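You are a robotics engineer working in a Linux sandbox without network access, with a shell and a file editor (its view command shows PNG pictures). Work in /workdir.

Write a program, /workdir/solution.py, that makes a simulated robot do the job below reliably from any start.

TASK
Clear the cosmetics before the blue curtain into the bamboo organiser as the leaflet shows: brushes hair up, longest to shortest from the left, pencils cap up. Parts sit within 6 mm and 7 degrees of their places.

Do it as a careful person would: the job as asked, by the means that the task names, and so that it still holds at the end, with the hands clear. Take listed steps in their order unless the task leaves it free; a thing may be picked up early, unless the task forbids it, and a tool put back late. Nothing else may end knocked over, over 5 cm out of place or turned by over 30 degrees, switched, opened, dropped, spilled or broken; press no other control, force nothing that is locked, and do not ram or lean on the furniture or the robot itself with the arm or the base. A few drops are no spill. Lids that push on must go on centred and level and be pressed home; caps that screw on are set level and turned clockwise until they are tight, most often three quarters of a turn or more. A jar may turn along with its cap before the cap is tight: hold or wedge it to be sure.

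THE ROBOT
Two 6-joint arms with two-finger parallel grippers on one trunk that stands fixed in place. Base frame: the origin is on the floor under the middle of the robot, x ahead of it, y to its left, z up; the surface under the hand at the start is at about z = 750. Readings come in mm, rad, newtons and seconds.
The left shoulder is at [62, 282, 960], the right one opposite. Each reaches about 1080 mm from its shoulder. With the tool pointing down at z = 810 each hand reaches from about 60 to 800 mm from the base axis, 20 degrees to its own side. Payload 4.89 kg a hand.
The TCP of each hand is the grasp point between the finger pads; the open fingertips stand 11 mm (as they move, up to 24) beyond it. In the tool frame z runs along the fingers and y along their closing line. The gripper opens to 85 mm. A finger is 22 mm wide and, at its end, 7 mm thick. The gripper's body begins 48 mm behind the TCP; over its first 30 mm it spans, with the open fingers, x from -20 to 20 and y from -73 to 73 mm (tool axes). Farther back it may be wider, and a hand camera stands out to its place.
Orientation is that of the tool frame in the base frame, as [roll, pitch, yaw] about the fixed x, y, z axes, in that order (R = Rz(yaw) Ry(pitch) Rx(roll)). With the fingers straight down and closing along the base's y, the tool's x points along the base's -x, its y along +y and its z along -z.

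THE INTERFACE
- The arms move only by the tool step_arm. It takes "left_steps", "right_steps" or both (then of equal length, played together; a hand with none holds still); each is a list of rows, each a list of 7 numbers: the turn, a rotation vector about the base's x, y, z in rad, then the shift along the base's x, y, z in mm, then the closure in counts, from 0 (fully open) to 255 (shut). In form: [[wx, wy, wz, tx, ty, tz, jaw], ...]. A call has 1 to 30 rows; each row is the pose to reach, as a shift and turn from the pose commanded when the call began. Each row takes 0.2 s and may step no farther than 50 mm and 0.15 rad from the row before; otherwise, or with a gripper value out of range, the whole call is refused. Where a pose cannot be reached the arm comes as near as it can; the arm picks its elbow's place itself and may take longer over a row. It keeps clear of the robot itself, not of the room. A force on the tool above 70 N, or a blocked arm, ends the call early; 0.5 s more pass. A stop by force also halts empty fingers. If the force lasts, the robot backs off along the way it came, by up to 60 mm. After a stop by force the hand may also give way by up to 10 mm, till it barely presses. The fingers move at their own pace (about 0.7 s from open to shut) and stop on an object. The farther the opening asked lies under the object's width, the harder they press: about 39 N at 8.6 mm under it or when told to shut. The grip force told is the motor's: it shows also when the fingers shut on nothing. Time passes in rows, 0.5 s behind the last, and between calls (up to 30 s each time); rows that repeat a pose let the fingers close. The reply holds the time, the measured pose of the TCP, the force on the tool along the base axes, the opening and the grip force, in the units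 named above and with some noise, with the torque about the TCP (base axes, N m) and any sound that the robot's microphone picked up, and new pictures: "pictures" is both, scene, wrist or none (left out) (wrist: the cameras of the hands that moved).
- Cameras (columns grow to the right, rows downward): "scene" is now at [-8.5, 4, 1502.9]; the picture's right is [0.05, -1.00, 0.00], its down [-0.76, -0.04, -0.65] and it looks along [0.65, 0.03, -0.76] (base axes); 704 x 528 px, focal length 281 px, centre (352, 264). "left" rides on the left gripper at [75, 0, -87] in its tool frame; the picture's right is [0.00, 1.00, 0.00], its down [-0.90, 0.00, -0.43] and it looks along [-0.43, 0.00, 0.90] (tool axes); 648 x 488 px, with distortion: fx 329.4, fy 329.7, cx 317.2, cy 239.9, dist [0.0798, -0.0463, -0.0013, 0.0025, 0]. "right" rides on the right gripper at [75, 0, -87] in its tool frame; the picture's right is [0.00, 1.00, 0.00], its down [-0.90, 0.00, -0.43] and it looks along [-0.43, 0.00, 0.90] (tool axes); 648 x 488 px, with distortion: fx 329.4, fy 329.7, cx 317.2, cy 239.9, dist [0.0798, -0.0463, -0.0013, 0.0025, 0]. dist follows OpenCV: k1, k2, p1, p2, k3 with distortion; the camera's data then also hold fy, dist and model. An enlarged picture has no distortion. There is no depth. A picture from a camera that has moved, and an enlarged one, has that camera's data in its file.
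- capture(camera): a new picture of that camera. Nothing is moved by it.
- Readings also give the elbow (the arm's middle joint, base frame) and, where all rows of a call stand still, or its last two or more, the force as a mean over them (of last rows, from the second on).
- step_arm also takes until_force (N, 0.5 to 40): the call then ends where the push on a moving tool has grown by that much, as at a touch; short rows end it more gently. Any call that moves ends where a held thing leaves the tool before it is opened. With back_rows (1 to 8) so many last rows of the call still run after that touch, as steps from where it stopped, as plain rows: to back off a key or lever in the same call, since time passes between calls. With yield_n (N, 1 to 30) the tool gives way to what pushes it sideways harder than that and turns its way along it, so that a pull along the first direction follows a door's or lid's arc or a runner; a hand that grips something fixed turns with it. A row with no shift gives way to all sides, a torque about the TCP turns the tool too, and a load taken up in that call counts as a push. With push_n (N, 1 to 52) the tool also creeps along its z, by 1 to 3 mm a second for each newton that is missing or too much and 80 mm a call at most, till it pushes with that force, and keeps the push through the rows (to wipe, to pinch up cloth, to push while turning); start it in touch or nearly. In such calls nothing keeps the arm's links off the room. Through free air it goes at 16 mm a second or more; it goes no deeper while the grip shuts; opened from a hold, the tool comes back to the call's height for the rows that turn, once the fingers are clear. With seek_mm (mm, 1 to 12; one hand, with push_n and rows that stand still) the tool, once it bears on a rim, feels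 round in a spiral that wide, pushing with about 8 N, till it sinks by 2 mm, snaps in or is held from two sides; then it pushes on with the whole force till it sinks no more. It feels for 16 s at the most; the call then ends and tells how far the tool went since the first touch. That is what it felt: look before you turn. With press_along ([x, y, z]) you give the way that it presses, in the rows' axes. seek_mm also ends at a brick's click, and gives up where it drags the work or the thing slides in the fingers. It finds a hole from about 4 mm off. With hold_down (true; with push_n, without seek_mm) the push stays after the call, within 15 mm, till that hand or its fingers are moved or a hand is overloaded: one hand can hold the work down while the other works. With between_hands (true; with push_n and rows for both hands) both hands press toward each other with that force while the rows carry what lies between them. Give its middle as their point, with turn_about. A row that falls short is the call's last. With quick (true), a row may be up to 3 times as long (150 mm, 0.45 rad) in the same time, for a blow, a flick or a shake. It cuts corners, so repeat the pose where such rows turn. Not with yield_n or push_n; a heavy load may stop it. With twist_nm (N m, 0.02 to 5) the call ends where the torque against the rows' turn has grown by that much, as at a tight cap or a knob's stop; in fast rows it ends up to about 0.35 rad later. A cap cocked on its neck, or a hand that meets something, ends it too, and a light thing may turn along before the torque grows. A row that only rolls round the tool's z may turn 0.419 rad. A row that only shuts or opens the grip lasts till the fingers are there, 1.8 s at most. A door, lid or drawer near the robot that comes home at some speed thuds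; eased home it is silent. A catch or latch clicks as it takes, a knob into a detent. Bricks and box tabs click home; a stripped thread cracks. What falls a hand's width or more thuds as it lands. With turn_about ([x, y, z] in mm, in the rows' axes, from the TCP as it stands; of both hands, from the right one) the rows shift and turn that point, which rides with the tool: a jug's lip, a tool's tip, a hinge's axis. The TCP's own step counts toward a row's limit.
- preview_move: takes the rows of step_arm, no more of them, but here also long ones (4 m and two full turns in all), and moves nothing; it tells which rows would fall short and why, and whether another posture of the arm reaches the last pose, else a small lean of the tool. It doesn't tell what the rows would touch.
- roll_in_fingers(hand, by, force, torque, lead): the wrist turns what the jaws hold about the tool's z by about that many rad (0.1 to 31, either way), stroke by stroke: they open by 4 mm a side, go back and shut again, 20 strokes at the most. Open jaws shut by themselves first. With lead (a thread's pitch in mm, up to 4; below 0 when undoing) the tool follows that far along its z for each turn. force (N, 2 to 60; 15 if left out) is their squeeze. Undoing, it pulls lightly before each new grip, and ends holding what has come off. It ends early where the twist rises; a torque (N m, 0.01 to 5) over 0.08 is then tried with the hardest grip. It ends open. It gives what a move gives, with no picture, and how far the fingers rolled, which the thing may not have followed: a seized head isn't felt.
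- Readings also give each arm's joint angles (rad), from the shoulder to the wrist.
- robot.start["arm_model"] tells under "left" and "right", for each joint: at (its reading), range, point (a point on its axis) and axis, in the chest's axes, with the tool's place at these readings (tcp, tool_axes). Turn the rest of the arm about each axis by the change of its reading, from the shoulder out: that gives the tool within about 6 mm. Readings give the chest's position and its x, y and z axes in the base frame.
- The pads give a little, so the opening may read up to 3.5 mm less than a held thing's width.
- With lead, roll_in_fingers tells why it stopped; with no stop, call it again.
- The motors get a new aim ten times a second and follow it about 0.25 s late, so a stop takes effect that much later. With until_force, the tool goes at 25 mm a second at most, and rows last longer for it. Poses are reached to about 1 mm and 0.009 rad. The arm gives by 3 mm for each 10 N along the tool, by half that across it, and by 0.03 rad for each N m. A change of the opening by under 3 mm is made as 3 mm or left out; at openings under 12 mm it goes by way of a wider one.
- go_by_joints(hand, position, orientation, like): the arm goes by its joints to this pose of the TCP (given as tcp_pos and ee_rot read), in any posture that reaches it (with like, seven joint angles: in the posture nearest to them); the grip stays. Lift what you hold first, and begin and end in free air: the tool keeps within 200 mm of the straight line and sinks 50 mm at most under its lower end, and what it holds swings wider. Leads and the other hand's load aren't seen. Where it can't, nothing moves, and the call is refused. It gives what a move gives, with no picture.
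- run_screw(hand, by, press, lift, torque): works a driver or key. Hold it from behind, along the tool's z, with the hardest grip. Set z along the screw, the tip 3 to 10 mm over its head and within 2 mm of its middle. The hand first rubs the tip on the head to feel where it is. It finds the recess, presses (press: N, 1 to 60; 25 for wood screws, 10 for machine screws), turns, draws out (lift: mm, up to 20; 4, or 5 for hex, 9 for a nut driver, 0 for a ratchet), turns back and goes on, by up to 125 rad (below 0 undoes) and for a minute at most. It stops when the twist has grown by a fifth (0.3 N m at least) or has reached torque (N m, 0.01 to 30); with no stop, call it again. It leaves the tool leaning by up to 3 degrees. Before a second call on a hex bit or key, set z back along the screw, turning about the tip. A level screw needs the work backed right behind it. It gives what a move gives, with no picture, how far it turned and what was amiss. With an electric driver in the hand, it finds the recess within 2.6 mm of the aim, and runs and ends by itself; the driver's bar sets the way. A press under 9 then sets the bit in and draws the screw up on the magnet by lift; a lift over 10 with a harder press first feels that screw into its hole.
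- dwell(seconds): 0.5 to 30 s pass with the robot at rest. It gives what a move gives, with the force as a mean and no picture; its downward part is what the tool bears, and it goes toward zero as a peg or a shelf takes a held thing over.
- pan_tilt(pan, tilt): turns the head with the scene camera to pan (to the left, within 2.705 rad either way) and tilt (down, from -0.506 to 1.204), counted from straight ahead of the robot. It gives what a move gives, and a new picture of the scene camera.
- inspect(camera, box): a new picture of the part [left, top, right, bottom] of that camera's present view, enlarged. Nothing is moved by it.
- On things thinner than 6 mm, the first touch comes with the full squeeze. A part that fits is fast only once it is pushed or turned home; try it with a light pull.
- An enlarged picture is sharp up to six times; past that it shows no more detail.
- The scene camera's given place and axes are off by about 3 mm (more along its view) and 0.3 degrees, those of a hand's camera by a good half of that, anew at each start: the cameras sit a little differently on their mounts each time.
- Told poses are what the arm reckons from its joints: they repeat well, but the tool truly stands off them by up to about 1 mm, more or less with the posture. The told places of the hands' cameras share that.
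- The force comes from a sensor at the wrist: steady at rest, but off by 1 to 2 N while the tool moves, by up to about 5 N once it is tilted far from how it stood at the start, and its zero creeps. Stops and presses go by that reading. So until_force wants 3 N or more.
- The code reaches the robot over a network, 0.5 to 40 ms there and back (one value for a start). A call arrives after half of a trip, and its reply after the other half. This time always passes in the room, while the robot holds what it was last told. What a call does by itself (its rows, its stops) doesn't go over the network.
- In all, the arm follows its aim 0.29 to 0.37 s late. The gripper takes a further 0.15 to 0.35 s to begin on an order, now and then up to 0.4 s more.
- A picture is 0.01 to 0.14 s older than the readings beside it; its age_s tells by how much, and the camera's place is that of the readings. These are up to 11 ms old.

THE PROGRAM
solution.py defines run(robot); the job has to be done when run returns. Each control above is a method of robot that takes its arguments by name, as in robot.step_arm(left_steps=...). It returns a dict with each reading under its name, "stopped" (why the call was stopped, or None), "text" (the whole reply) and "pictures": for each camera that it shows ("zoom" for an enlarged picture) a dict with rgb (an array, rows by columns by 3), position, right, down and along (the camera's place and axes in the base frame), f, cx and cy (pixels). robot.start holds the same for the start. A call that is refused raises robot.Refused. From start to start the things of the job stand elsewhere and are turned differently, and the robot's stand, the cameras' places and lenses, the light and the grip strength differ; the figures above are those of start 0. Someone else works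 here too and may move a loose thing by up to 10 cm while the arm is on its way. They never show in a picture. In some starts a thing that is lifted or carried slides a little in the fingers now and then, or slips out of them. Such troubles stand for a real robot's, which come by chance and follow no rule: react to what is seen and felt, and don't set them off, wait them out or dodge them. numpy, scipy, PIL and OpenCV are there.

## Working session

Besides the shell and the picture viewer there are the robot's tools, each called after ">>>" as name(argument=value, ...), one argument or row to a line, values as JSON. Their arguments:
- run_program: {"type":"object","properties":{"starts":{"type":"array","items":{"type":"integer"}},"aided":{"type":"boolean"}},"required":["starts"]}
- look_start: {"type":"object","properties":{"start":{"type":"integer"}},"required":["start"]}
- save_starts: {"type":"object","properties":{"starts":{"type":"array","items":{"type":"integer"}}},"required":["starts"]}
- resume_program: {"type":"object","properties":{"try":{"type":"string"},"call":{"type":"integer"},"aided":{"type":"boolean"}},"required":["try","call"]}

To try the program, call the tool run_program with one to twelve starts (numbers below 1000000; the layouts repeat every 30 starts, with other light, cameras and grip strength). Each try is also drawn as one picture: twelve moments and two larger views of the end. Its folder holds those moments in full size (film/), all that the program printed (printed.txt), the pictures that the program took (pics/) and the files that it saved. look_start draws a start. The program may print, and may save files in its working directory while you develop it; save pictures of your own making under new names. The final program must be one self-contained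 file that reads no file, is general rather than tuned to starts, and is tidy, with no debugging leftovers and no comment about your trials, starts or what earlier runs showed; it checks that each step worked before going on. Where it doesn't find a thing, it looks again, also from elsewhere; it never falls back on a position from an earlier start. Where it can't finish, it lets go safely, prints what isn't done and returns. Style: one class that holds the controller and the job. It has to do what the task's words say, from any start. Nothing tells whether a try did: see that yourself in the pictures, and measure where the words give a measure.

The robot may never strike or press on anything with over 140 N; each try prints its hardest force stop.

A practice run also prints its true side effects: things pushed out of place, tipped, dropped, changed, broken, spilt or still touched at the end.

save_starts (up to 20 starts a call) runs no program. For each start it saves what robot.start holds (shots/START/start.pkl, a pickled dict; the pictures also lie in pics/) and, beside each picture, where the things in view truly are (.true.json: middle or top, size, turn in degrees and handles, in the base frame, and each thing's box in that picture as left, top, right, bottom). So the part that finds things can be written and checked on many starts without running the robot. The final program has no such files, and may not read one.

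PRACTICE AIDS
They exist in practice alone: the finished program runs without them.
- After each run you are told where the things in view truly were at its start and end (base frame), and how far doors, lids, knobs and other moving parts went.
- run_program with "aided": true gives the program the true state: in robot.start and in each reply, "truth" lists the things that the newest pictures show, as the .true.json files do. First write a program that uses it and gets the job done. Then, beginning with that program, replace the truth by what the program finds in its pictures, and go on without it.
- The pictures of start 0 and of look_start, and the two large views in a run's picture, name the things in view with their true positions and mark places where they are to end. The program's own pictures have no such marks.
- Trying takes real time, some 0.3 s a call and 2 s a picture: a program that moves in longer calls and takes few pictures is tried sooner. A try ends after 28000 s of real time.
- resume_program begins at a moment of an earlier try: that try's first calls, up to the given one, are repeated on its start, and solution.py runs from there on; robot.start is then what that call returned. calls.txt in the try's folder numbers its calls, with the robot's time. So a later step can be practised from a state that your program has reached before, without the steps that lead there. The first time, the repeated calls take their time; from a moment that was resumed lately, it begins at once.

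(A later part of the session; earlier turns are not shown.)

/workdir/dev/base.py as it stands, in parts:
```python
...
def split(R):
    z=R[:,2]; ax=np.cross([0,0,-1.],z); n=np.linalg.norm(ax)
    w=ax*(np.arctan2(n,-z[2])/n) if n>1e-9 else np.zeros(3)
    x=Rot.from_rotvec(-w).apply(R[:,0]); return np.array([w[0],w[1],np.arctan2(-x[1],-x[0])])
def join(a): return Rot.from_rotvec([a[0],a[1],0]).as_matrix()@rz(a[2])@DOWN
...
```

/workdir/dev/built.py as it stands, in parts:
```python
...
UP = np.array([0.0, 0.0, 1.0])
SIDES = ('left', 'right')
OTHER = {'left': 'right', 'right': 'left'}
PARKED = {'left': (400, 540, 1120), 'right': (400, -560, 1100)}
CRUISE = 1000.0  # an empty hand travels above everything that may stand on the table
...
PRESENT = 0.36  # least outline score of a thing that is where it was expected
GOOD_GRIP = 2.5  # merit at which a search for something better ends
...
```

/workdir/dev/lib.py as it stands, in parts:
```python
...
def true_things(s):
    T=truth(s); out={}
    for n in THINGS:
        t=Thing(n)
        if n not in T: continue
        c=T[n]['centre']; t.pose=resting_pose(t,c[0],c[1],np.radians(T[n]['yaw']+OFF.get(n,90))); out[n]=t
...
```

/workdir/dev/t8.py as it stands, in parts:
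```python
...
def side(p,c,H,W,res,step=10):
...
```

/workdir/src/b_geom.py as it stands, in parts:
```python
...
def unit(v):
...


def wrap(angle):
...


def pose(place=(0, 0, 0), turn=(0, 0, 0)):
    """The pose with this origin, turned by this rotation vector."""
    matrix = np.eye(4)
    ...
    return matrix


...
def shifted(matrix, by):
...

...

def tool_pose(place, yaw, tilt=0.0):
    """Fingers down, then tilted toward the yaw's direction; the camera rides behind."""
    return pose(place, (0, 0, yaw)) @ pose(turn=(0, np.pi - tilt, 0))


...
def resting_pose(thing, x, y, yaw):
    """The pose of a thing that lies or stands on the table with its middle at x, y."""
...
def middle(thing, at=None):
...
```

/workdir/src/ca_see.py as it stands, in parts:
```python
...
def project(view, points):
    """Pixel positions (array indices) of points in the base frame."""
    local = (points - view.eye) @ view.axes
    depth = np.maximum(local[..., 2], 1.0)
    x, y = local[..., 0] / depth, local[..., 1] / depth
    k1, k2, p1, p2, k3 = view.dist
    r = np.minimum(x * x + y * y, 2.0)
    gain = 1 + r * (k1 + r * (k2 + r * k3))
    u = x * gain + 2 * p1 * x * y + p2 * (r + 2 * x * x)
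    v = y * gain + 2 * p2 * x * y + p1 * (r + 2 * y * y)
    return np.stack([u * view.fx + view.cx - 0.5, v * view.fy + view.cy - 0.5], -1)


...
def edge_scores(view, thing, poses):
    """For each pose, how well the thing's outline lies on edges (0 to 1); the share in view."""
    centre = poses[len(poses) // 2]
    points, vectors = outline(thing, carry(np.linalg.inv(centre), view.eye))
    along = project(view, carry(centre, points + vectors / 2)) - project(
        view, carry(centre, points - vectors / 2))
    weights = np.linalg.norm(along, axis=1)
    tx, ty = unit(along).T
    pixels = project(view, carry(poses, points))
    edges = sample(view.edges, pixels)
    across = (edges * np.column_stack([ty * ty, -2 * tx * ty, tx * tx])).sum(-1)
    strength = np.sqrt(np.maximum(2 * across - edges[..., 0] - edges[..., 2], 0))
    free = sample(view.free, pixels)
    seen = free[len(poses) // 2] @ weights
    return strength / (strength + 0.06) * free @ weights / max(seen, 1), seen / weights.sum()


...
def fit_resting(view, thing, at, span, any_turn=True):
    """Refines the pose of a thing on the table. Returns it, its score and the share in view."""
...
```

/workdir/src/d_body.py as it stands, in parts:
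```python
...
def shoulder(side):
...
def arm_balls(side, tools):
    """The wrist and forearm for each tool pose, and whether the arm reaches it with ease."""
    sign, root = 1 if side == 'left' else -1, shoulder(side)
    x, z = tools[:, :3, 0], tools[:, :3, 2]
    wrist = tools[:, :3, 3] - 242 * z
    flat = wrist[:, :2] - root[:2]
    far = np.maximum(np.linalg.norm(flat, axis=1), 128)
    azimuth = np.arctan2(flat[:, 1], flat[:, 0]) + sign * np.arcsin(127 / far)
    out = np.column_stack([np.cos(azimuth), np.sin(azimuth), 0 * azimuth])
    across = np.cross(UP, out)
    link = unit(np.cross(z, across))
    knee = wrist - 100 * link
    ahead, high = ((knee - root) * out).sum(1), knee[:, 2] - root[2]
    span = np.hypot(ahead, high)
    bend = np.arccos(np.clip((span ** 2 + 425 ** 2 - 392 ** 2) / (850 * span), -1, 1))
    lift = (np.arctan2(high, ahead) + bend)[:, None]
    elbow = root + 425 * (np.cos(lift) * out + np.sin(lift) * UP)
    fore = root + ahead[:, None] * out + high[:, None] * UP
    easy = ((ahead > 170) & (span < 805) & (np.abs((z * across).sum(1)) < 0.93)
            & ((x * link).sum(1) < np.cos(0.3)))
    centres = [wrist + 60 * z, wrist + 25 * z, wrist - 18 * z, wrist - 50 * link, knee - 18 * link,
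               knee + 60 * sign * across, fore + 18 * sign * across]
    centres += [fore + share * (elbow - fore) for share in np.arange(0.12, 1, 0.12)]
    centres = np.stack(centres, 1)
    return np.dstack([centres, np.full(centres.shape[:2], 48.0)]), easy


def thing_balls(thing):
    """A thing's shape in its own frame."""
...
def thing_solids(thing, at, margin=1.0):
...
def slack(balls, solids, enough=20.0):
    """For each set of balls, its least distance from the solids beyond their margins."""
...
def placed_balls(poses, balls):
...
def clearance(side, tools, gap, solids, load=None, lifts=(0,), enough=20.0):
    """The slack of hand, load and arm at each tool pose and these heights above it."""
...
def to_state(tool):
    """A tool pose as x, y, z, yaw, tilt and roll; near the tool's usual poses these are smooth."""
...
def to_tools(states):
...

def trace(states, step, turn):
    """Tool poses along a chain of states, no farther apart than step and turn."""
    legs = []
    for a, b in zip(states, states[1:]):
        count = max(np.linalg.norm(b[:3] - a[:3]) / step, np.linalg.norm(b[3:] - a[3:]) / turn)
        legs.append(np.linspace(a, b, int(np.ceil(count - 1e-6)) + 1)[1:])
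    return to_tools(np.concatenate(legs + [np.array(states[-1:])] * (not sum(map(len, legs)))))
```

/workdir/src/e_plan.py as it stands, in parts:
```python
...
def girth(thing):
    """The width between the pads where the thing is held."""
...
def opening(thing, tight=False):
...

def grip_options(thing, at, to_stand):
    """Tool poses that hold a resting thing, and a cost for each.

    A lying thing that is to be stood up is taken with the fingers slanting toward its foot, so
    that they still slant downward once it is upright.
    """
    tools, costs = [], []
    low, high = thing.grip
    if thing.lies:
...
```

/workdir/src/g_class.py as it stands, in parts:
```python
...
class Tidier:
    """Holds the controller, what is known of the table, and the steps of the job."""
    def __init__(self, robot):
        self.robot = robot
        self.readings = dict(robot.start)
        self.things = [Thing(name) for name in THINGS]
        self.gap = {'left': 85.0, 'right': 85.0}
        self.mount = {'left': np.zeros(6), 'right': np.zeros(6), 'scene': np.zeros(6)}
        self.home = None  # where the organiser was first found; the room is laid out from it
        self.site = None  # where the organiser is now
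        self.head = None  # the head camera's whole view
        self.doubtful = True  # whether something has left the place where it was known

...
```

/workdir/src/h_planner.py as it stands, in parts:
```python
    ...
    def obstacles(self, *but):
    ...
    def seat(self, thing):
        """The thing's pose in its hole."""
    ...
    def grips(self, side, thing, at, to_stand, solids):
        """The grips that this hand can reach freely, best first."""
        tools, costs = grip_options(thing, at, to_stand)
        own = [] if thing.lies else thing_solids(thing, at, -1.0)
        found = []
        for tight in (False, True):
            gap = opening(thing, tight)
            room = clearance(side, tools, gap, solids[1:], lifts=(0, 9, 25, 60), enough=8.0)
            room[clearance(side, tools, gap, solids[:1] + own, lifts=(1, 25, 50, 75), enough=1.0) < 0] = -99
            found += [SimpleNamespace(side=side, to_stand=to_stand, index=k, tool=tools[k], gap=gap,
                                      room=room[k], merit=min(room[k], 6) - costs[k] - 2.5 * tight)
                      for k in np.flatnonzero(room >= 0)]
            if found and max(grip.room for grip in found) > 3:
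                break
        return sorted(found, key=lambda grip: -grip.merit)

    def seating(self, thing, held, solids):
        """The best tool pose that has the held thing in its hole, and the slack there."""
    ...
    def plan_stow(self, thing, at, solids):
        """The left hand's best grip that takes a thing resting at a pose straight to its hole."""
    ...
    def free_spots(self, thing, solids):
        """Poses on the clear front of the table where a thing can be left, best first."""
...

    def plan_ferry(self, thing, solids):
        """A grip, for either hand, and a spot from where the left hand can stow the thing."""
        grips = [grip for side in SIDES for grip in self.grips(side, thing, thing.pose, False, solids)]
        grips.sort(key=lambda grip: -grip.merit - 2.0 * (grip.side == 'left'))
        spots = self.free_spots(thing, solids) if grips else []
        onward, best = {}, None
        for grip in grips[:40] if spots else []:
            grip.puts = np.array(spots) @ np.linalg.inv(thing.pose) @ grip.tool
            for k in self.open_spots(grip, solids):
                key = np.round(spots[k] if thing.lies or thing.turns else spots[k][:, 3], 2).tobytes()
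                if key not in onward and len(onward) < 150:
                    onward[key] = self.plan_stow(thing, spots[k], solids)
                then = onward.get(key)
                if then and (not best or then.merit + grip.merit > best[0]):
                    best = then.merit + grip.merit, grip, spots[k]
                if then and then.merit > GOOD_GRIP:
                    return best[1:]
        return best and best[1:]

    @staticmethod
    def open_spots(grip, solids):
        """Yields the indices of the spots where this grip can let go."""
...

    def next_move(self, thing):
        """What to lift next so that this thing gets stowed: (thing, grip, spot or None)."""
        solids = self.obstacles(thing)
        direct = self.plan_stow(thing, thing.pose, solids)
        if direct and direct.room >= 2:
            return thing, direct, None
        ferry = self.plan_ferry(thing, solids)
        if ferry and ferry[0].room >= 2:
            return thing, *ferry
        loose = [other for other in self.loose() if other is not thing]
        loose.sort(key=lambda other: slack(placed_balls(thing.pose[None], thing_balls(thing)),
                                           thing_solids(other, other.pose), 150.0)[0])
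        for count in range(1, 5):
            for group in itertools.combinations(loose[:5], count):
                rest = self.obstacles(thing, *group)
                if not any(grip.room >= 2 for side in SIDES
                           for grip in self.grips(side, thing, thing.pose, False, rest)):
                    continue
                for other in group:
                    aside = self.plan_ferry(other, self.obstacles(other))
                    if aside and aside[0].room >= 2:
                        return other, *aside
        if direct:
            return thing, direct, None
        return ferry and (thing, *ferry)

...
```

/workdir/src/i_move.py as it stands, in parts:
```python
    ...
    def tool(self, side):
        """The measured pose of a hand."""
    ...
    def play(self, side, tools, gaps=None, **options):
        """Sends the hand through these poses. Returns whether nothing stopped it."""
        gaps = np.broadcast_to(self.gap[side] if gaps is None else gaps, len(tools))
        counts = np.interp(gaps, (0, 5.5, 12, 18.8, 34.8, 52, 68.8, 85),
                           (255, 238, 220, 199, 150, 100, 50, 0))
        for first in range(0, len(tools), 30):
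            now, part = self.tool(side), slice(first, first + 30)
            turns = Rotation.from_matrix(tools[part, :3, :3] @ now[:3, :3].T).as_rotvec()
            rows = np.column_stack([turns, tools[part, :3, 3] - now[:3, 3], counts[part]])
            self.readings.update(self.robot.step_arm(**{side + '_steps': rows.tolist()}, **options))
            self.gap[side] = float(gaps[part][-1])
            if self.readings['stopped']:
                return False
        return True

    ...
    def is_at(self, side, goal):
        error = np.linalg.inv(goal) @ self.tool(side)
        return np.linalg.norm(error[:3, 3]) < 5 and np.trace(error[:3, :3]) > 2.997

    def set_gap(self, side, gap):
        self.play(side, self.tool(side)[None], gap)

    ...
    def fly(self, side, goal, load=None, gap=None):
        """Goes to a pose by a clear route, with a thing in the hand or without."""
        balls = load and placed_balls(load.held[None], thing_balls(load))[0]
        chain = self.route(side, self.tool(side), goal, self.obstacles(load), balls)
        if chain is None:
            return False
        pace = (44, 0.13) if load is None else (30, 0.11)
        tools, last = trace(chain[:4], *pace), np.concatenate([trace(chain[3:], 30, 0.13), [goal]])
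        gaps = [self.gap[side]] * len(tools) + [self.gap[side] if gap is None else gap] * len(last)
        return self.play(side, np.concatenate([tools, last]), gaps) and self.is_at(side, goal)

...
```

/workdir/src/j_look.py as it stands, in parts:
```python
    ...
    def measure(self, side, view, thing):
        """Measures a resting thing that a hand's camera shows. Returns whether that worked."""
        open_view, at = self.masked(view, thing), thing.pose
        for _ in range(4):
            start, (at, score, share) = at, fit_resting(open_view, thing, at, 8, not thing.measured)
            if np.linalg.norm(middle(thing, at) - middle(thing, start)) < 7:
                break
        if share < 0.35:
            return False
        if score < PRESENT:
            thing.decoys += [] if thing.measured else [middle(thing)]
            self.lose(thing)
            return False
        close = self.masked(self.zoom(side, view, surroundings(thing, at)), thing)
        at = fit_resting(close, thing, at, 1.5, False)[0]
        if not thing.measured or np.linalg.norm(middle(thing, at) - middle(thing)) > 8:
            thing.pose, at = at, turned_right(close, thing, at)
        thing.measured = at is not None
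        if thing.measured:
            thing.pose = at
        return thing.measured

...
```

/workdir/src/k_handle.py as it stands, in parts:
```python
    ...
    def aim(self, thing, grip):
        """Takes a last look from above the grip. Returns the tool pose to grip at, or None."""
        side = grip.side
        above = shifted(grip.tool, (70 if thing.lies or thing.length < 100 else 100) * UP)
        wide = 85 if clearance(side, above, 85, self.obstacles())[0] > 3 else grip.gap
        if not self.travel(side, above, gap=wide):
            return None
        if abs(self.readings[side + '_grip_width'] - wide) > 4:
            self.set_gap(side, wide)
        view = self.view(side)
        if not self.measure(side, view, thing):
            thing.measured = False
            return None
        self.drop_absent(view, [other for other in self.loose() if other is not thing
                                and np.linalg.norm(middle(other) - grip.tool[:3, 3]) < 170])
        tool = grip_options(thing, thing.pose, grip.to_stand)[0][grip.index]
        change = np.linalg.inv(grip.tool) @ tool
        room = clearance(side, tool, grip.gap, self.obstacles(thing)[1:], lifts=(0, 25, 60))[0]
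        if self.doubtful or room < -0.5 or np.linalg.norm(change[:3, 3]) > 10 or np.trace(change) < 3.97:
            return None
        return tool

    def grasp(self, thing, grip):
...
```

```bash
cd /workdir && cat > dev/sub.py <<'E'
def sub(p,a,b,n=1):
    p='/workdir/src/'+p if '/' not in p else p
    s=open(p).read(); assert a in s,(p,a); open(p,'w').write(s.replace(a,b,n))
def between(p,a,b,new):
    p='/workdir/src/'+p if '/' not in p else p
    s=open(p).read(); i=s.index(a); k=s.index(b,i+1) if b else len(s); open(p,'w').write(s[:i]+new+s[k:])
E
python3 - <<'E'
import sys; sys.path+=['dev']
from sub import *
sub('ca_see.py',"""    depth = np.maximum(local[..., 2], 1.0)
""","""    depth = np.maximum(local[..., 2], np.hypot(local[..., 0], local[..., 1]) / 6 + 1e-3)
""")
sub('ca_see.py',"""    return strength / (strength + 0.06) * free @ weights / max(seen, 1), seen / weights.sum()
""","""    evidence = (strength / (strength + 0.06) - PRESENT) * free  # what is hidden tells nothing
    return PRESENT + evidence @ weights / max(seen, 0.2 * weights.sum()), seen / weights.sum()
""")
sub('d_body.py',"""    easy = ((ahead > 170) & (span < 805) & (np.abs((z * across).sum(1)) < 0.93)
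            & ((x * link).sum(1) < np.cos(0.3)))""","""    swing = sign * (z * across).sum(1)
    easy = ((ahead > 195) & (span < 805) & (sign * azimuth > -1.08) & (swing > -0.93) & (swing < 0.8)
            & ((x * link).sum(1) < np.cos(0.3)))""")
sub('e_plan.py',"""def grip_options(""","""def look_height(thing):
    \"\"\"How far above its grip the hand stands for the last look at a thing.\"\"\"
    return 100 if thing.length > 100 and not thing.lies else 70


def grip_options(""")
sub('h_planner.py',"lifts=(0, 9, 25, 60), enough=8.0)","lifts=(0, 9, 25, 50, look_height(thing)), enough=8.0)")
sub('h_planner.py',"""        own = [] if thing.lies""","""        for _, balked in filter(lambda entry: entry[0] == side, self.balked):
            costs[near(tools, balked, 30, 0.35)] = np.inf
        own = [] if thing.lies""")
sub('h_planner.py',"np.flatnonzero(room >= 0)]","np.flatnonzero((room >= 0) & np.isfinite(costs))]")
sub('b_geom.py',"""def tool_pose(""","""def near(poses, other, distance, angle):
    \"\"\"Whether one or many poses lie within this distance and angle of another.\"\"\"
    return ((np.linalg.norm(poses[..., :3, 3] - other[:3, 3], axis=-1) < distance)
            & ((poses[..., :3, :3] * other[:3, :3]).sum((-1, -2)) > 1 + 2 * np.cos(angle)))


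def tool_pose(""")
sub('g_class.py',"""        self.doubtful = True  #""","""        self.balked = []  # hands and grips that turned out to be out of reach
        self.doubtful = True  #""")
between('h_planner.py',"    def plan_ferry(","    @staticmethod",'''    def filled(self, thing):
        """The things that will stand in the organiser by the time it is this thing's turn."""
        return [solid for other in self.things[:self.things.index(thing)] if not other.stowed
                for solid in thing_solids(other, self.seat(other), 2.0)]

    def plan_ferry(self, thing, solids):
        """A grip, for either hand, and a spot from where the left hand can stow the thing."""
        grips = [grip for side in SIDES for grip in self.grips(side, thing, thing.pose, False, solids)]
        grips.sort(key=lambda grip: -grip.merit - 2.0 * (grip.side == 'left'))
        spots = self.free_spots(thing, solids) if grips else []
        later, onward, best = solids + self.filled(thing), {}, None
        for grip in grips[:40] if spots else []:
            grip.puts = np.array(spots) @ np.linalg.inv(thing.pose) @ grip.tool
            for k in self.open_spots(grip, solids):
                key = np.round(spots[k] if thing.lies or thing.turns else spots[k][:, 3], 2).tobytes()
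                if key not in onward and len(onward) < 150:
                    onward[key] = self.plan_stow(thing, spots[k], later)
                then = onward.get(key)
                if then and (not best or then.merit + grip.merit > best[0]):
                    best = then.merit + grip.merit, grip, spots[k]
                if then and then.merit > GOOD_GRIP:
                    return best[1:]
        return best and best[1:]

''')
between('h_planner.py',"    def next_move(",None,'''    def within_reach(self, thing, solids):
        return any(grip.room >= 2 for side in SIDES
                   for grip in self.grips(side, thing, thing.pose, False, solids))

    def plan_clearing(self, thing):
        """The next move that gets a thing to a free spot: it, or first what is in its way."""
        ferry = self.plan_ferry(thing, self.obstacles(thing))
        if ferry and ferry[0].room >= 2:
            return thing, *ferry
        loose = [other for other in self.loose() if other is not thing]
        loose.sort(key=lambda other: slack(placed_balls(thing.pose[None], thing_balls(thing)),
                                           thing_solids(other, other.pose), 150.0)[0])
        asides = {}
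        for group in (group for count in range(1, 5) for group in itertools.combinations(loose[:5], count)):
            for other in group if self.within_reach(thing, self.obstacles(thing, *group)) else ():
                if other not in asides:
                    asides[other] = self.plan_ferry(other, self.obstacles(other))
                if asides[other] and asides[other][0].room >= 2:
                    return other, *asides[other]
        return ferry and (thing, *ferry)

    def next_move(self, thing):
        """What to lift next so that this thing gets stowed: (thing, grip, spot or None)."""
        direct = self.plan_stow(thing, thing.pose, self.obstacles(thing))
        if not direct or direct.room < 2:
            move = self.plan_clearing(thing)
            if not direct or (move and move[1].room > direct.room):
                return move
        fixed = self.obstacles(*self.loose())
        for other in self.loose():  # none may be shut in once this thing stands in its hole
            if (other is not thing and np.linalg.norm(middle(other) - self.seat(thing)[:3, 3]) < 250
                    and not self.within_reach(other, fixed + thing_solids(thing, self.seat(thing), 2.0))):
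                move = self.plan_clearing(other)
                if move:
                    return move
        return thing, direct, None

    def route(self, side, start, goal, solids, load=None):
        """A clear chain of states from start to goal: up, across and down. Loads travel low."""
        gap, best = self.readings[side + '_grip_width'], (0.0, None)
        a, b = to_state(start), to_state(goal)
        for state in a, b:
            outward = np.arctan2(*(state[:2] - shoulder(side)[:2])[::-1])
            state[3] = outward + wrap(state[3] - outward)
        level, spare = (CRUISE, 0) if load is None else (a[2] + 20, 15)

        def room(states, step=15):
            return clearance(side, trace(states, step, 0.07), gap, solids, load, enough=12.0).min()

        for rise in (0, 25, 55, 90, 140, 200) + (-40, -80) * (load is None):
            overs = [overhead(side, end, max(end[2] + spare, level + rise)) for end in (a, b)]
            if any(room([end, over], 10) < min(room([end]), 2) - 3 for end, over in zip((a, b), overs)):
                continue
            for back, share in itertools.product((0, 70, 150), (0.5, 0, 1)):
                via = np.r_[np.mean(overs, 0)[:3] - (back, 0, 0), a[3:] + share * (b[3:] - a[3:])]
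                chain = [a, overs[0], via, overs[1], b]
                best = max(best, (room(chain[1:4]), chain), key=lambda option: option[0])
                if best[0] >= 10:
                    return chain
        return best[1]
''')
sub('d_body.py',"""def trace(""","""def overhead(side, state, height):
    \"\"\"A state at another height, drawn in toward the shoulder as far as the arm needs.\"\"\"
    states = np.tile(state, (8, 1))
    states[:, :2] += 20 * np.arange(8)[:, None] * unit(shoulder(side)[:2] - state[:2])
    states[:, 2] = height
    return states[arm_balls(side, to_tools(states))[1].argmax()]


def trace(""")
between('i_move.py',"        for first in range(0, len(tools), 30):","            self.readings.update",'''        for first in range(0, len(tools), 23):  # so few rows turn by less than half a turn
            now, part = self.tool(side), slice(first, first + 23)
            if not near(now, tools[first], 49, 0.148):
                return False
            turns = Rotation.from_matrix(tools[part, :3, :3] @ now[:3, :3].T).as_rotvec()
            rows = np.column_stack([turns, tools[part, :3, 3] - now[:3, 3], counts[part]])
''')
between('i_move.py',"        error = np.linalg.inv(goal)","    def set_gap","""        return near(self.tool(side), goal, 5, 0.05)

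""")
sub('i_move.py',"pace = (44, 0.13) if","pace = (42, 0.125) if")
sub('i_move.py',"trace(chain[3:], 30, 0.13)","trace(chain[3:], 30, 0.12)")
sub('j_look.py',"""        at = fit_resting(close, thing, at, 1.5, False)[0]
""","""        at, score, _ = max((fit_resting(close, thing, at, span, False) for span in (1.5, 7)),
                           key=lambda fit: fit[1])
        if score < PRESENT + 0.05:
            return False
""")
sub('k_handle.py',"(70 if thing.lies or thing.length < 100 else 100) * UP","look_height(thing) * UP")
sub('k_handle.py',"""gap=wide):
            return None""","""gap=wide):
            self.balked.append((side, grip.tool))
            return None""")
sub('k_handle.py',"""        change = np.linalg.inv(grip.tool) @ tool
""","")
sub('k_handle.py',"""        if self.doubtful or room < -0.5 or np.linalg.norm(change[:3, 3]) > 10 or np.trace(change) < 3.97:
            return None
        return tool
""","""        return tool if near(tool, grip.tool, 10, 0.17) and room > -0.5 and not self.doubtful else None
""")
E
cat > dev/k2.py <<'E'
from lib import *
import time
def setup(s):
    T,o=true_things(s)
    class R: start={'left_grip_width':85.,'right_grip_width':85.}
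    j=Tidier(R); j.home=pose(o); j.site=pose(o)
    for t in j.things:
        t.pose=T[t.name].pose if t.name in T else resting_pose(t,o[0]+88,o[1]-274,np.radians(-21))
    return j,o
def simulate(j,o,V=False):
    log=[]; t0=time.time(); worst=0; n=0
    home={h:tool_pose(PARKED[h],0) for h in SIDES}; cur=dict(home)
    for t in j.things:
        for k in range(9):
            t1=time.time(); m=j.next_move(t); worst=max(worst,time.time()-t1)
            if not m: log.append(f'!!{t.name}'); t.pose=j.seat(t); t.stowed=True; break
            th,g,spot=m; held=np.linalg.inv(g.tool)@th.pose; sol=j.obstacles(th); load=placed_balls(held[None],thing_balls(th))[0]
            tag=''; oth=OTHER[g.side]; n+=1
            if cur[oth] is not home[oth]:
                if j.route(oth,cur[oth],home[oth],j.obstacles()) is None: tag+='(NOPARK)'
                cur[oth]=home[oth]
            if j.route(g.side,cur[g.side],shifted(g.tool,look_height(th)*UP),j.obstacles()) is None: tag+='(NOWAY)'
            j.readings[g.side+'_grip_width']=girth(th)
            if spot is None:
                end,room=j.seating(th,held,sol); goal=shifted(end,(th.depth+14)*UP)
            else: end=spot@np.linalg.inv(held); goal=shifted(end,20*UP)
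            r=j.route(g.side,g.tool,goal,sol,load)
            if r is None: tag+='(NOCARRY)'
            nm=''.join(w[:4] for w in th.name.split()[:2]); j.readings[g.side+'_grip_width']=opening(th,True)
            cur[g.side]=shifted(end,60*UP) if spot is not None else end@pose((0,0,-35-(girth(th)/2 if th.length>70 else 15)))
            if spot is None:
                if V or tag or g.room<2: log.append(f'{nm}:{g.room:.0f}{tag}'+(f'[{to_state(g.tool)[3]:.1f},{to_state(g.tool)[4]:.1f}>{to_state(end)[3]:.1f} z{r[1][2] if r else 0:.0f}]' if V else ''))
                th.pose=end@held; th.stowed=True; break
            if V or tag or g.room<2 or th is not t: log.append(f'{"*" if th is not t else ""}{nm}~{g.side[0]}{g.room:.0f}{tag}'+(f'{(middle(th,spot)-o)[:2].round()}' if V else ''))
            th.pose=spot
        else: log.append('LOOP'); t.pose=j.seat(t); t.stowed=True
    return f'{time.time()-t0:.0f}s/{worst:.0f} n{n} '+' '.join(log)
def one(s): j,o=setup(s); return f'{s} {o[:2]} '+simulate(j,o,len(sys.argv)>1)
if __name__=='__main__':
    from multiprocessing import Pool
    for r in Pool(2).imap(one,[int(a) for a in sys.argv[1:]] or range(30)): print(r,flush=True)
E
export OMP_NUM_THREADS=1 OPENBLAS_NUM_THREADS=1; time python3 dev/k2.py
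```

```text
0 [562. 365.] 20s/2 n24 *lipline~l8 *founbott~l8 eyelpen~l8(NOWAY) !!eyebrow pencil lotipump~l8(NOCARRY) lotipump:3(NOWAY)
1 [662. 315.] 21s/2 n24 !!eyebrow pencil *lotipump~l8 lotipump:3(NOWAY)(NOCARRY)
2 [712. 265.] 4s/0 n29 
3 [651. 418.] 5s/0 n35 *lipline~l8 *founbott~l5 *lotipump~l8 tonebott~r8(NOWAY) tonebott:7(NOCARRY) LOOP
4 [612. 265.] 16s/2 n23 !!eyebrow pencil tonebott:7(NOWAY) lotipump~r8(NOCARRY)
5 [662. 315.] 23s/2 n31 *lipline~l7 *founbott~l8 !!eyebrow pencil *lotipump~r7(NOCARRY) *facepowd~r8 *lotipump~l8 *lotipump~l8 *lotipump~l8 *lotipump~l8 *lotipump~l8 *lotipump~l8 *lotipump~l8 LOOP
6 [712. 415.] 3s/0 n24 lotipump~l8(NOCARRY) lotipump:3(NOWAY)
7 [612. 365.] 10s/1 n32 *lipline~l8 *founbott~l8 *lotipump~l8 *facepowd~l8 *eyelpen~l8 *cleabalm~r7 *facepowd~l7 *facepowd~l7 *facepowd~l7 *facepowd~l7 *facepowd~l7 LOOP tonebott~r6(NOWAY)
8 [612. 365.] 19s/2 n20 !!eyebrow pencil
9 [662. 465.] 5s/1 n29 !!toner bottle LOOP
10 [662. 365.] 17s/2 n24 !!eyebrow pencil *lotipump~r8(NOCARRY) tonebott~r4(NOWAY)
11 [612. 315.] 17s/2 n25 !!eyebrow pencil lotipump:3(NOCARRY)
12 [562. 365.] 3s/0 n22 eyelpen:8(NOWAY)
13 [512. 315.] 4s/0 n23 eyelpen:8(NOWAY) eyebpenc~r8(NOPARK) tonebott:8(NOWAY) lotipump~l8(NOCARRY) lotipump:3(NOWAY)
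14 [612. 315.] 5s/0 n32 *lipline~l8 *lipline~l8 *lipline~l8 *lipline~l8 *lipline~l8 *lipline~l8 *lipline~l8 *lipline~l8 *lipline~l8 LOOP lotipump:3(NOWAY)(NOCARRY)
15 [563. 417.] 9s/2 n33 *eyebpenc~l1 *lipline~l8 *founbott~l8 *tonebott~l6 *tonebott~l8 *tonebott~l8 *tonebott~l8 *tonebott~l8 *tonebott~l8 *tonebott~l8 *tonebott~l8 *tonebott~l8 LOOP eyelpen:8(NOWAY) eyebpenc~l8(NOWAY) lotipump:3(NOWAY)(NOCARRY)
16 [657. 417.] 4s/0 n30 *lotipump~l8 LOOP
17 [662. 465.] 3s/0 n26 *lipline~l8 *founbott~l8
18 [562. 265.] 17s/2 n25 !!eyebrow pencil tonebott~r5(NOCARRY) lotipump~l8(NOCARRY) lotipump:3(NOWAY)
19 [712. 365.] 15s/1 n30 !!eyebrow pencil tonebott~r7(NOCARRY) LOOP
20 [562. 365.] 5s/0 n32 *lipline~l8 *founbott~l8 eyelpen:8(NOWAY) LOOP
21 [662. 365.] 4s/1 n27 *founbott~l8 *lotipump~r8
22 [562. 315.] 5s/2 n25 tonebott:7(NOWAY) lotipump~l8(NOCARRY) lotipump:3(NOWAY)
23 [662. 365.] 16s/2 n23 !!eyebrow pencil lotipump~l8(NOCARRY) lotipump:3(NOWAY)
24 [512. 265.] 19s/2 n33 *lipline~l8 *founbott~l8 *facepowd~l8 eyelpen~l8(NOWAY) !!eyebrow pencil tonebott:8(NOWAY) lotipump~l8(NOWAY)(NOCARRY) lotipump~l8(NOWAY) LOOP
25 [512. 415.] 55s/7 n33 eyelbrus:6(NOWAY) *lipline~l8 *founbott~l8 *lipbrus~l7 *founbott~l8 *founbott~l8 *founbott~l8 *founbott~l8 *founbott~l8 *founbott~l8 *founbott~l8 *founbott~l8 *founbott~l8 LOOP lotipump:3(NOWAY)(NOCARRY)
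26 [712. 315.] 17s/2 n26 *lipline~l8 *founbott~l6 !!eyebrow pencil
27 [512. 415.] 75s/7 n28 eyelbrus:6(NOWAY) *lipline~l8 *lipline~l8 *lipline~l8 *lipline~l8 *lipline~l8 *lipline~l8 *lipline~l8 *lipline~l8 *lipline~l8 LOOP !!eyebrow pencil
28 [712. 315.] 5s/1 n27 *lotipump~r8
29 [612. 315.] 18s/2 n27 *lipline~l8 *founbott~l8 !!eyebrow pencil *lotipump~r6 tonebott:7(NOCARRY) lotipump:3(NOWAY)(NOCARRY)
real	3m51.716s
user	6m59.317s
sys	0m5.062s
```

```bash
cd /workdir && wc -l src/*.py && cat src/a_tables.py src/b_geom.py
```

```text
  128 src/a_tables.py
   79 src/b_geom.py
  406 src/ca_see.py
   98 src/cb_organiser.py
  192 src/d_body.py
   51 src/e_plan.py
   28 src/g_class.py
  163 src/h_planner.py
   63 src/i_move.py
  187 src/j_look.py
  168 src/k_handle.py
 1563 total
"""Sorts the cosmetics into the bamboo organiser.

The head camera finds the things, the hand cameras measure them before each grip. The left hand
sets everything into its hole; what it cannot take directly is first laid out in front of it.
Lengths are in mm, angles in rad. A pose is a 4 x 4 matrix; a thing's own z runs from its foot
to its top (hair, cap or lid).
"""
import itertools
from types import SimpleNamespace

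import cv2
import numpy as np
from scipy.optimize import least_squares
from scipy.spatial.transform import Rotation

TABLE = 750.0
FLOOR = 755.5  # bottom of the organiser's holes
UP = np.array([0.0, 0.0, 1.0])
SIDES = ('left', 'right')
OTHER = {'left': 'right', 'right': 'left'}
PARKED = {'left': (400, 540, 1120), 'right': (400, -560, 1100)}
CRUISE = 1000.0  # an empty hand travels above everything that may stand on the table
LIKELY = 0.33  # least quality of a find
PRESENT = 0.36  # least outline score of a thing that is where it was expected
GOOD_GRIP = 2.5  # merit at which a search for something better ends

# The organiser's steps: two corners, from its middle, and the height of the top.
TIERS = (((-100, -170), (2, 170), 768), ((2, -170), (52, 24), 796),
         ((2, 24), (100, 170), 790), ((52, -170), (100, 24), 816))

# Where the hands stand to measure the organiser: place from its middle, yaw and tilt.
LEFT_STANDS = (((-10, -50, 990), 1.1, 0.0), ((-20, 0, 990), 0.0, 0.0),
               ((-35, -60, 920), 0.0, 0.7), ((-20, 20, 990), -1.1, 0.0))
RIGHT_STANDS = (((0, -210, 1000), 1.5, 0.45), ((-110, -190, 1000), 0.8, 0.45))

# Corners of the room above the table that the head camera searches, from the organiser's middle.
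TABLE_SPAN = ((-128, -170, 750), (200, -170, 800), (-128, -830, 750), (190, -830, 920))

# Points on the table over which the hands search, from the organiser's middle.
STATIONS = ((60, -290, 750), (90, -510, 750), (70, -730, 750))

# The things in the leaflet's order. parts: (upper end, lower radius, upper radius, tint) from
# the foot up. hole: (x, y, rim height, radius) from the organiser's middle. rest: height of the
# axis at foot and top when lying. grip: the stretch that may be held. turns: how many equal
# turns about its axis fit the leaflet, where the leaflet shows one.
THINGS = {
    'powder brush': dict(
        parts=[(90, 2.8, 6.3, 'mint'), (121, 6.3, 6.1, 'mint'), (161, 6.4, 6.4, 'teal'),
               (184, 8.5, 10.0, 'tan')],
        hole=(77, 4, 816, 7.8), rest=(2.8, 11.4), grip=(90, 140)),
    'eyeliner brush': dict(
        parts=[(90, 1.3, 2.9, 'black'), (130, 2.9, 2.8, 'black'), (161, 2.8, 2.4, 'metal'),
               (172, 2.0, 1.5, None)],
        hole=(77, -27, 816, 4.6), rest=(1.5, 3.8), grip=(78, 135)),
    'eyebrow brush': dict(
        parts=[(120, 5.6, 5.6, 'blue'), (160, 5.2, 3.2, 'blue'), (169, 3.0, 3.0, None)],
        hole=(77, -58, 816, 7.2), rest=(5.6, 5.6), grip=(78, 112)),
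    'blush brush': dict(
        parts=[(92, 6.3, 7.0, 'white'), (131, 7.3, 7.5, 'plum'), (163, 9.5, 10.5, 'black')],
        hole=(77, -89, 816, 8.5), rest=(6.3, 7.7), grip=(78, 112)),
    'lip brush': dict(
        parts=[(72, 1.8, 3.7, 'black'), (101, 3.7, 3.5, 'black'), (140, 3.5, 3.5, 'metal'),
               (151, 3.0, 2.5, None)],
        hole=(77, -120, 816, 5.3), rest=(3.0, 3.8), grip=(76, 122)),
    'eyeshadow brush': dict(
        parts=[(56, 2.2, 4.9, 'black'), (77, 4.9, 4.7, 'black'), (122, 4.8, 4.8, 'metal'),
               (131, 4.5, 4.0, None)],
        hole=(77, -151, 816, 6.5), rest=(4.8, 4.8), grip=(76, 104)),
    'lip balm': dict(
        parts=[(44.5, 7.0, 7.0, 'mint'), (78, 7.0, 7.0, 'mint')], square=True,
        hole=(26, -5, 796, 9.4), rest=(7.0, 7.0), grip=(56, 64), seam=44.5, turns=4),
    'eyeliner pen': dict(
        parts=[(104, 4.2, 4.2, 'black')],
        hole=(26, -55, 796, 5.8), rest=(4.2, 4.2), grip=(56, 84), seam=73),
    'eyebrow pencil': dict(
        parts=[(82, 4.7, 4.7, 'plum')],
        hole=(26, -115, 796, 6.5), rest=(4.7, 4.7), grip=(56, 68), seam=57.5),
    'lip liner': dict(
        parts=[(89, 4.2, 4.2, 'metal')],
        hole=(26, -138, 796, 6.5), rest=(4.2, 4.2), grip=(56, 72), seam=62.5),
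    'toner bottle': dict(
        parts=[(130, 24.5, 24.5, 'sky'), (170, 25.3, 25.3, 'sky')],
        hole=(52, 134, 790, 26.2), grip=(96, 116)),
    'lotion pump bottle': dict(
        parts=[(116, 25.0, 25.0, 'sky'), (143, 17.0, 17.0, 'sky'), (152, 4.5, 4.5, None),
               (165, 10.0, 10.0, 'white')],
        hole=(52, 64, 790, 26.6), grip=(88, 104), nozzle=(36, 159.3), turns=1),
    'face cream jar': dict(
        parts=[(31, 35.0, 35.0, 'lilac'), (48, 36.3, 36.3, None)],
        hole=(-50, 122, 768, 36.5), grip=(40, 44)),
    'cleansing balm jar': dict(
        parts=[(24, 32.0, 32.0, 'teal'), (35, 37.7, 37.4, 'aqua'), (43, 37.4, 33.0, 'aqua'),
               (49, 33.0, 16.0, 'aqua')], lobes=0.037,
        hole=(-50, 30, 768, 33.5), grip=(36, 40)),
    'face powder jar': dict(
        parts=[(29.5, 31.0, 31.0, 'white'), (46.5, 30.5, 30.5, 'white')],
        hole=(-50, -56.5, 768, 32.5), grip=(37, 41)),
    'foundation bottle': dict(
        parts=[(43, 17.0, 17.0, None), (64, 11.3, 11.3, None)], square=True,
        looks=[(10, 0.1, 0.1, None), (39.5, 12.4, 12.4, 'tan'), (41, 12.4, 11.3, 'tan'),
               (64, 11.3, 11.3, None)],
        hole=(-50, -132.5, 768, 25.0), grip=(42, 46), turns=1),
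}

# Colours as ranges of (brightness, red, blue, purple), in log units against the bare table.
# Black is told by its contrast with what lies around it.
ANY = (-9, 9)
TINTS = {
    'metal': ((0.45, 9), (-0.25, 9), (-0.12, 9), (-0.05, 9)),
    'plum': ((-0.4, 0.85), (-0.1, 9), (-0.05, 9), (0.13, 9)),
    'white': ((0.85, 9), (-0.12, 0.06), (-0.1, 0.1), ANY),
    'lilac': ((0.5, 9), (-0.1, 0.06), (0.06, 0.25), ANY),
    'tan': ((0.0, 9), (0.02, 9), (-9, -0.11), ANY),
    'mint': ((0.75, 9), (-0.32, -0.17), (-0.16, 0.01), ANY),
    'teal': ((0.0, 1.2), (-9, -0.33), (-0.2, 0.18), ANY),
    'aqua': ((0.5, 9), (-9, -0.36), (-0.1, 0.3), ANY),
    'sky': ((0.55, 9), (-0.52, -0.26), (0.12, 0.3), ANY),
    'blue': ((0.0, 9), (-9, -0.6), (0.28, 9), ANY),
}

# The order of searching: plain things first, so that they can be masked; look-alikes together.
SEARCH_ORDER = (
    ('toner bottle', 'lotion pump bottle'),
    ('face cream jar', 'cleansing balm jar', 'face powder jar', 'foundation bottle'),
    ('powder brush', 'eyebrow brush', 'blush brush', 'lip balm'),
    ('eyeliner brush', 'lip brush', 'eyeshadow brush', 'eyebrow pencil', 'lip liner'),
    ('eyeliner pen',),
)


# ---------------------------------------------------------------- geometry

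def unit(v):
    return v / np.maximum(np.linalg.norm(v, axis=-1, keepdims=True), 1e-9)


def wrap(angle):
    return (angle + np.pi) % (2 * np.pi) - np.pi


def pose(place=(0, 0, 0), turn=(0, 0, 0)):
    """The pose with this origin, turned by this rotation vector."""
    matrix = np.eye(4)
    matrix[:3, :3] = cv2.Rodrigues(np.array(turn, float))[0]
    matrix[:3, 3] = place
    return matrix


def spin(angle):
    return pose(turn=(0, 0, angle))


def flat_poses(rows):
    """Poses for rows of x, y and yaw."""
    poses = np.tile(np.eye(4), (len(rows), 1, 1))
    poses[:, :3, :3] = Rotation.from_rotvec(rows[:, 2:] * UP).as_matrix()
    poses[:, :2, 3] = rows[:, :2]
    return poses


def shifted(matrix, by):
    moved = matrix.copy()
    moved[..., :3, 3] += by
    return moved


def carry(matrix, points):
    """Points given in the frame of one or many poses, in the outer frame."""
    return np.asarray(points) @ np.swapaxes(matrix[..., :3, :3], -1, -2) + (
        matrix[..., None, :3, 3] if np.ndim(points) > 1 else matrix[..., :3, 3])


def near(poses, other, distance, angle):
    """Whether one or many poses lie within this distance and angle of another."""
    return ((np.linalg.norm(poses[..., :3, 3] - other[:3, 3], axis=-1) < distance)
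            & ((poses[..., :3, :3] * other[:3, :3]).sum((-1, -2)) > 1 + 2 * np.cos(angle)))


def tool_pose(place, yaw, tilt=0.0):
    """Fingers down, then tilted toward the yaw's direction; the camera rides behind."""
    return pose(place, (0, 0, yaw)) @ pose(turn=(0, np.pi - tilt, 0))


def radius_at(thing, s):
    ends = [0] + [part[0] for part in thing.parts]
    knots = np.ravel([(low + 0.01, high) for low, high in zip(ends, ends[1:])])
    return np.interp(s, knots, np.ravel([part[1:3] for part in thing.parts]))


def resting_pose(thing, x, y, yaw):
    """The pose of a thing that lies or stands on the table with its middle at x, y."""
    if not thing.lies:
        return pose((x, y, TABLE), (0, 0, yaw))
    foot, top = thing.rest
    lean = np.pi / 2 - np.arcsin((top - foot) / thing.length)
    return (pose((x, y, TABLE + (foot + top) / 2), (0, 0, yaw)) @ pose(turn=(0, lean, 0))
            @ pose((0, 0, -thing.length / 2)))


def middle(thing, at=None):
    return carry(thing.pose if at is None else at, (0, 0, thing.length / 2))


def surroundings(thing, at):
    """The corners of a box that holds a thing with room to spare."""
    wide = 42 if thing.nozzle else 10 + max(max(part[1:3]) for part in thing.parts)
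    return carry(at, list(itertools.product((-wide, wide), (-wide, wide), (-6, thing.length + 6))))
```

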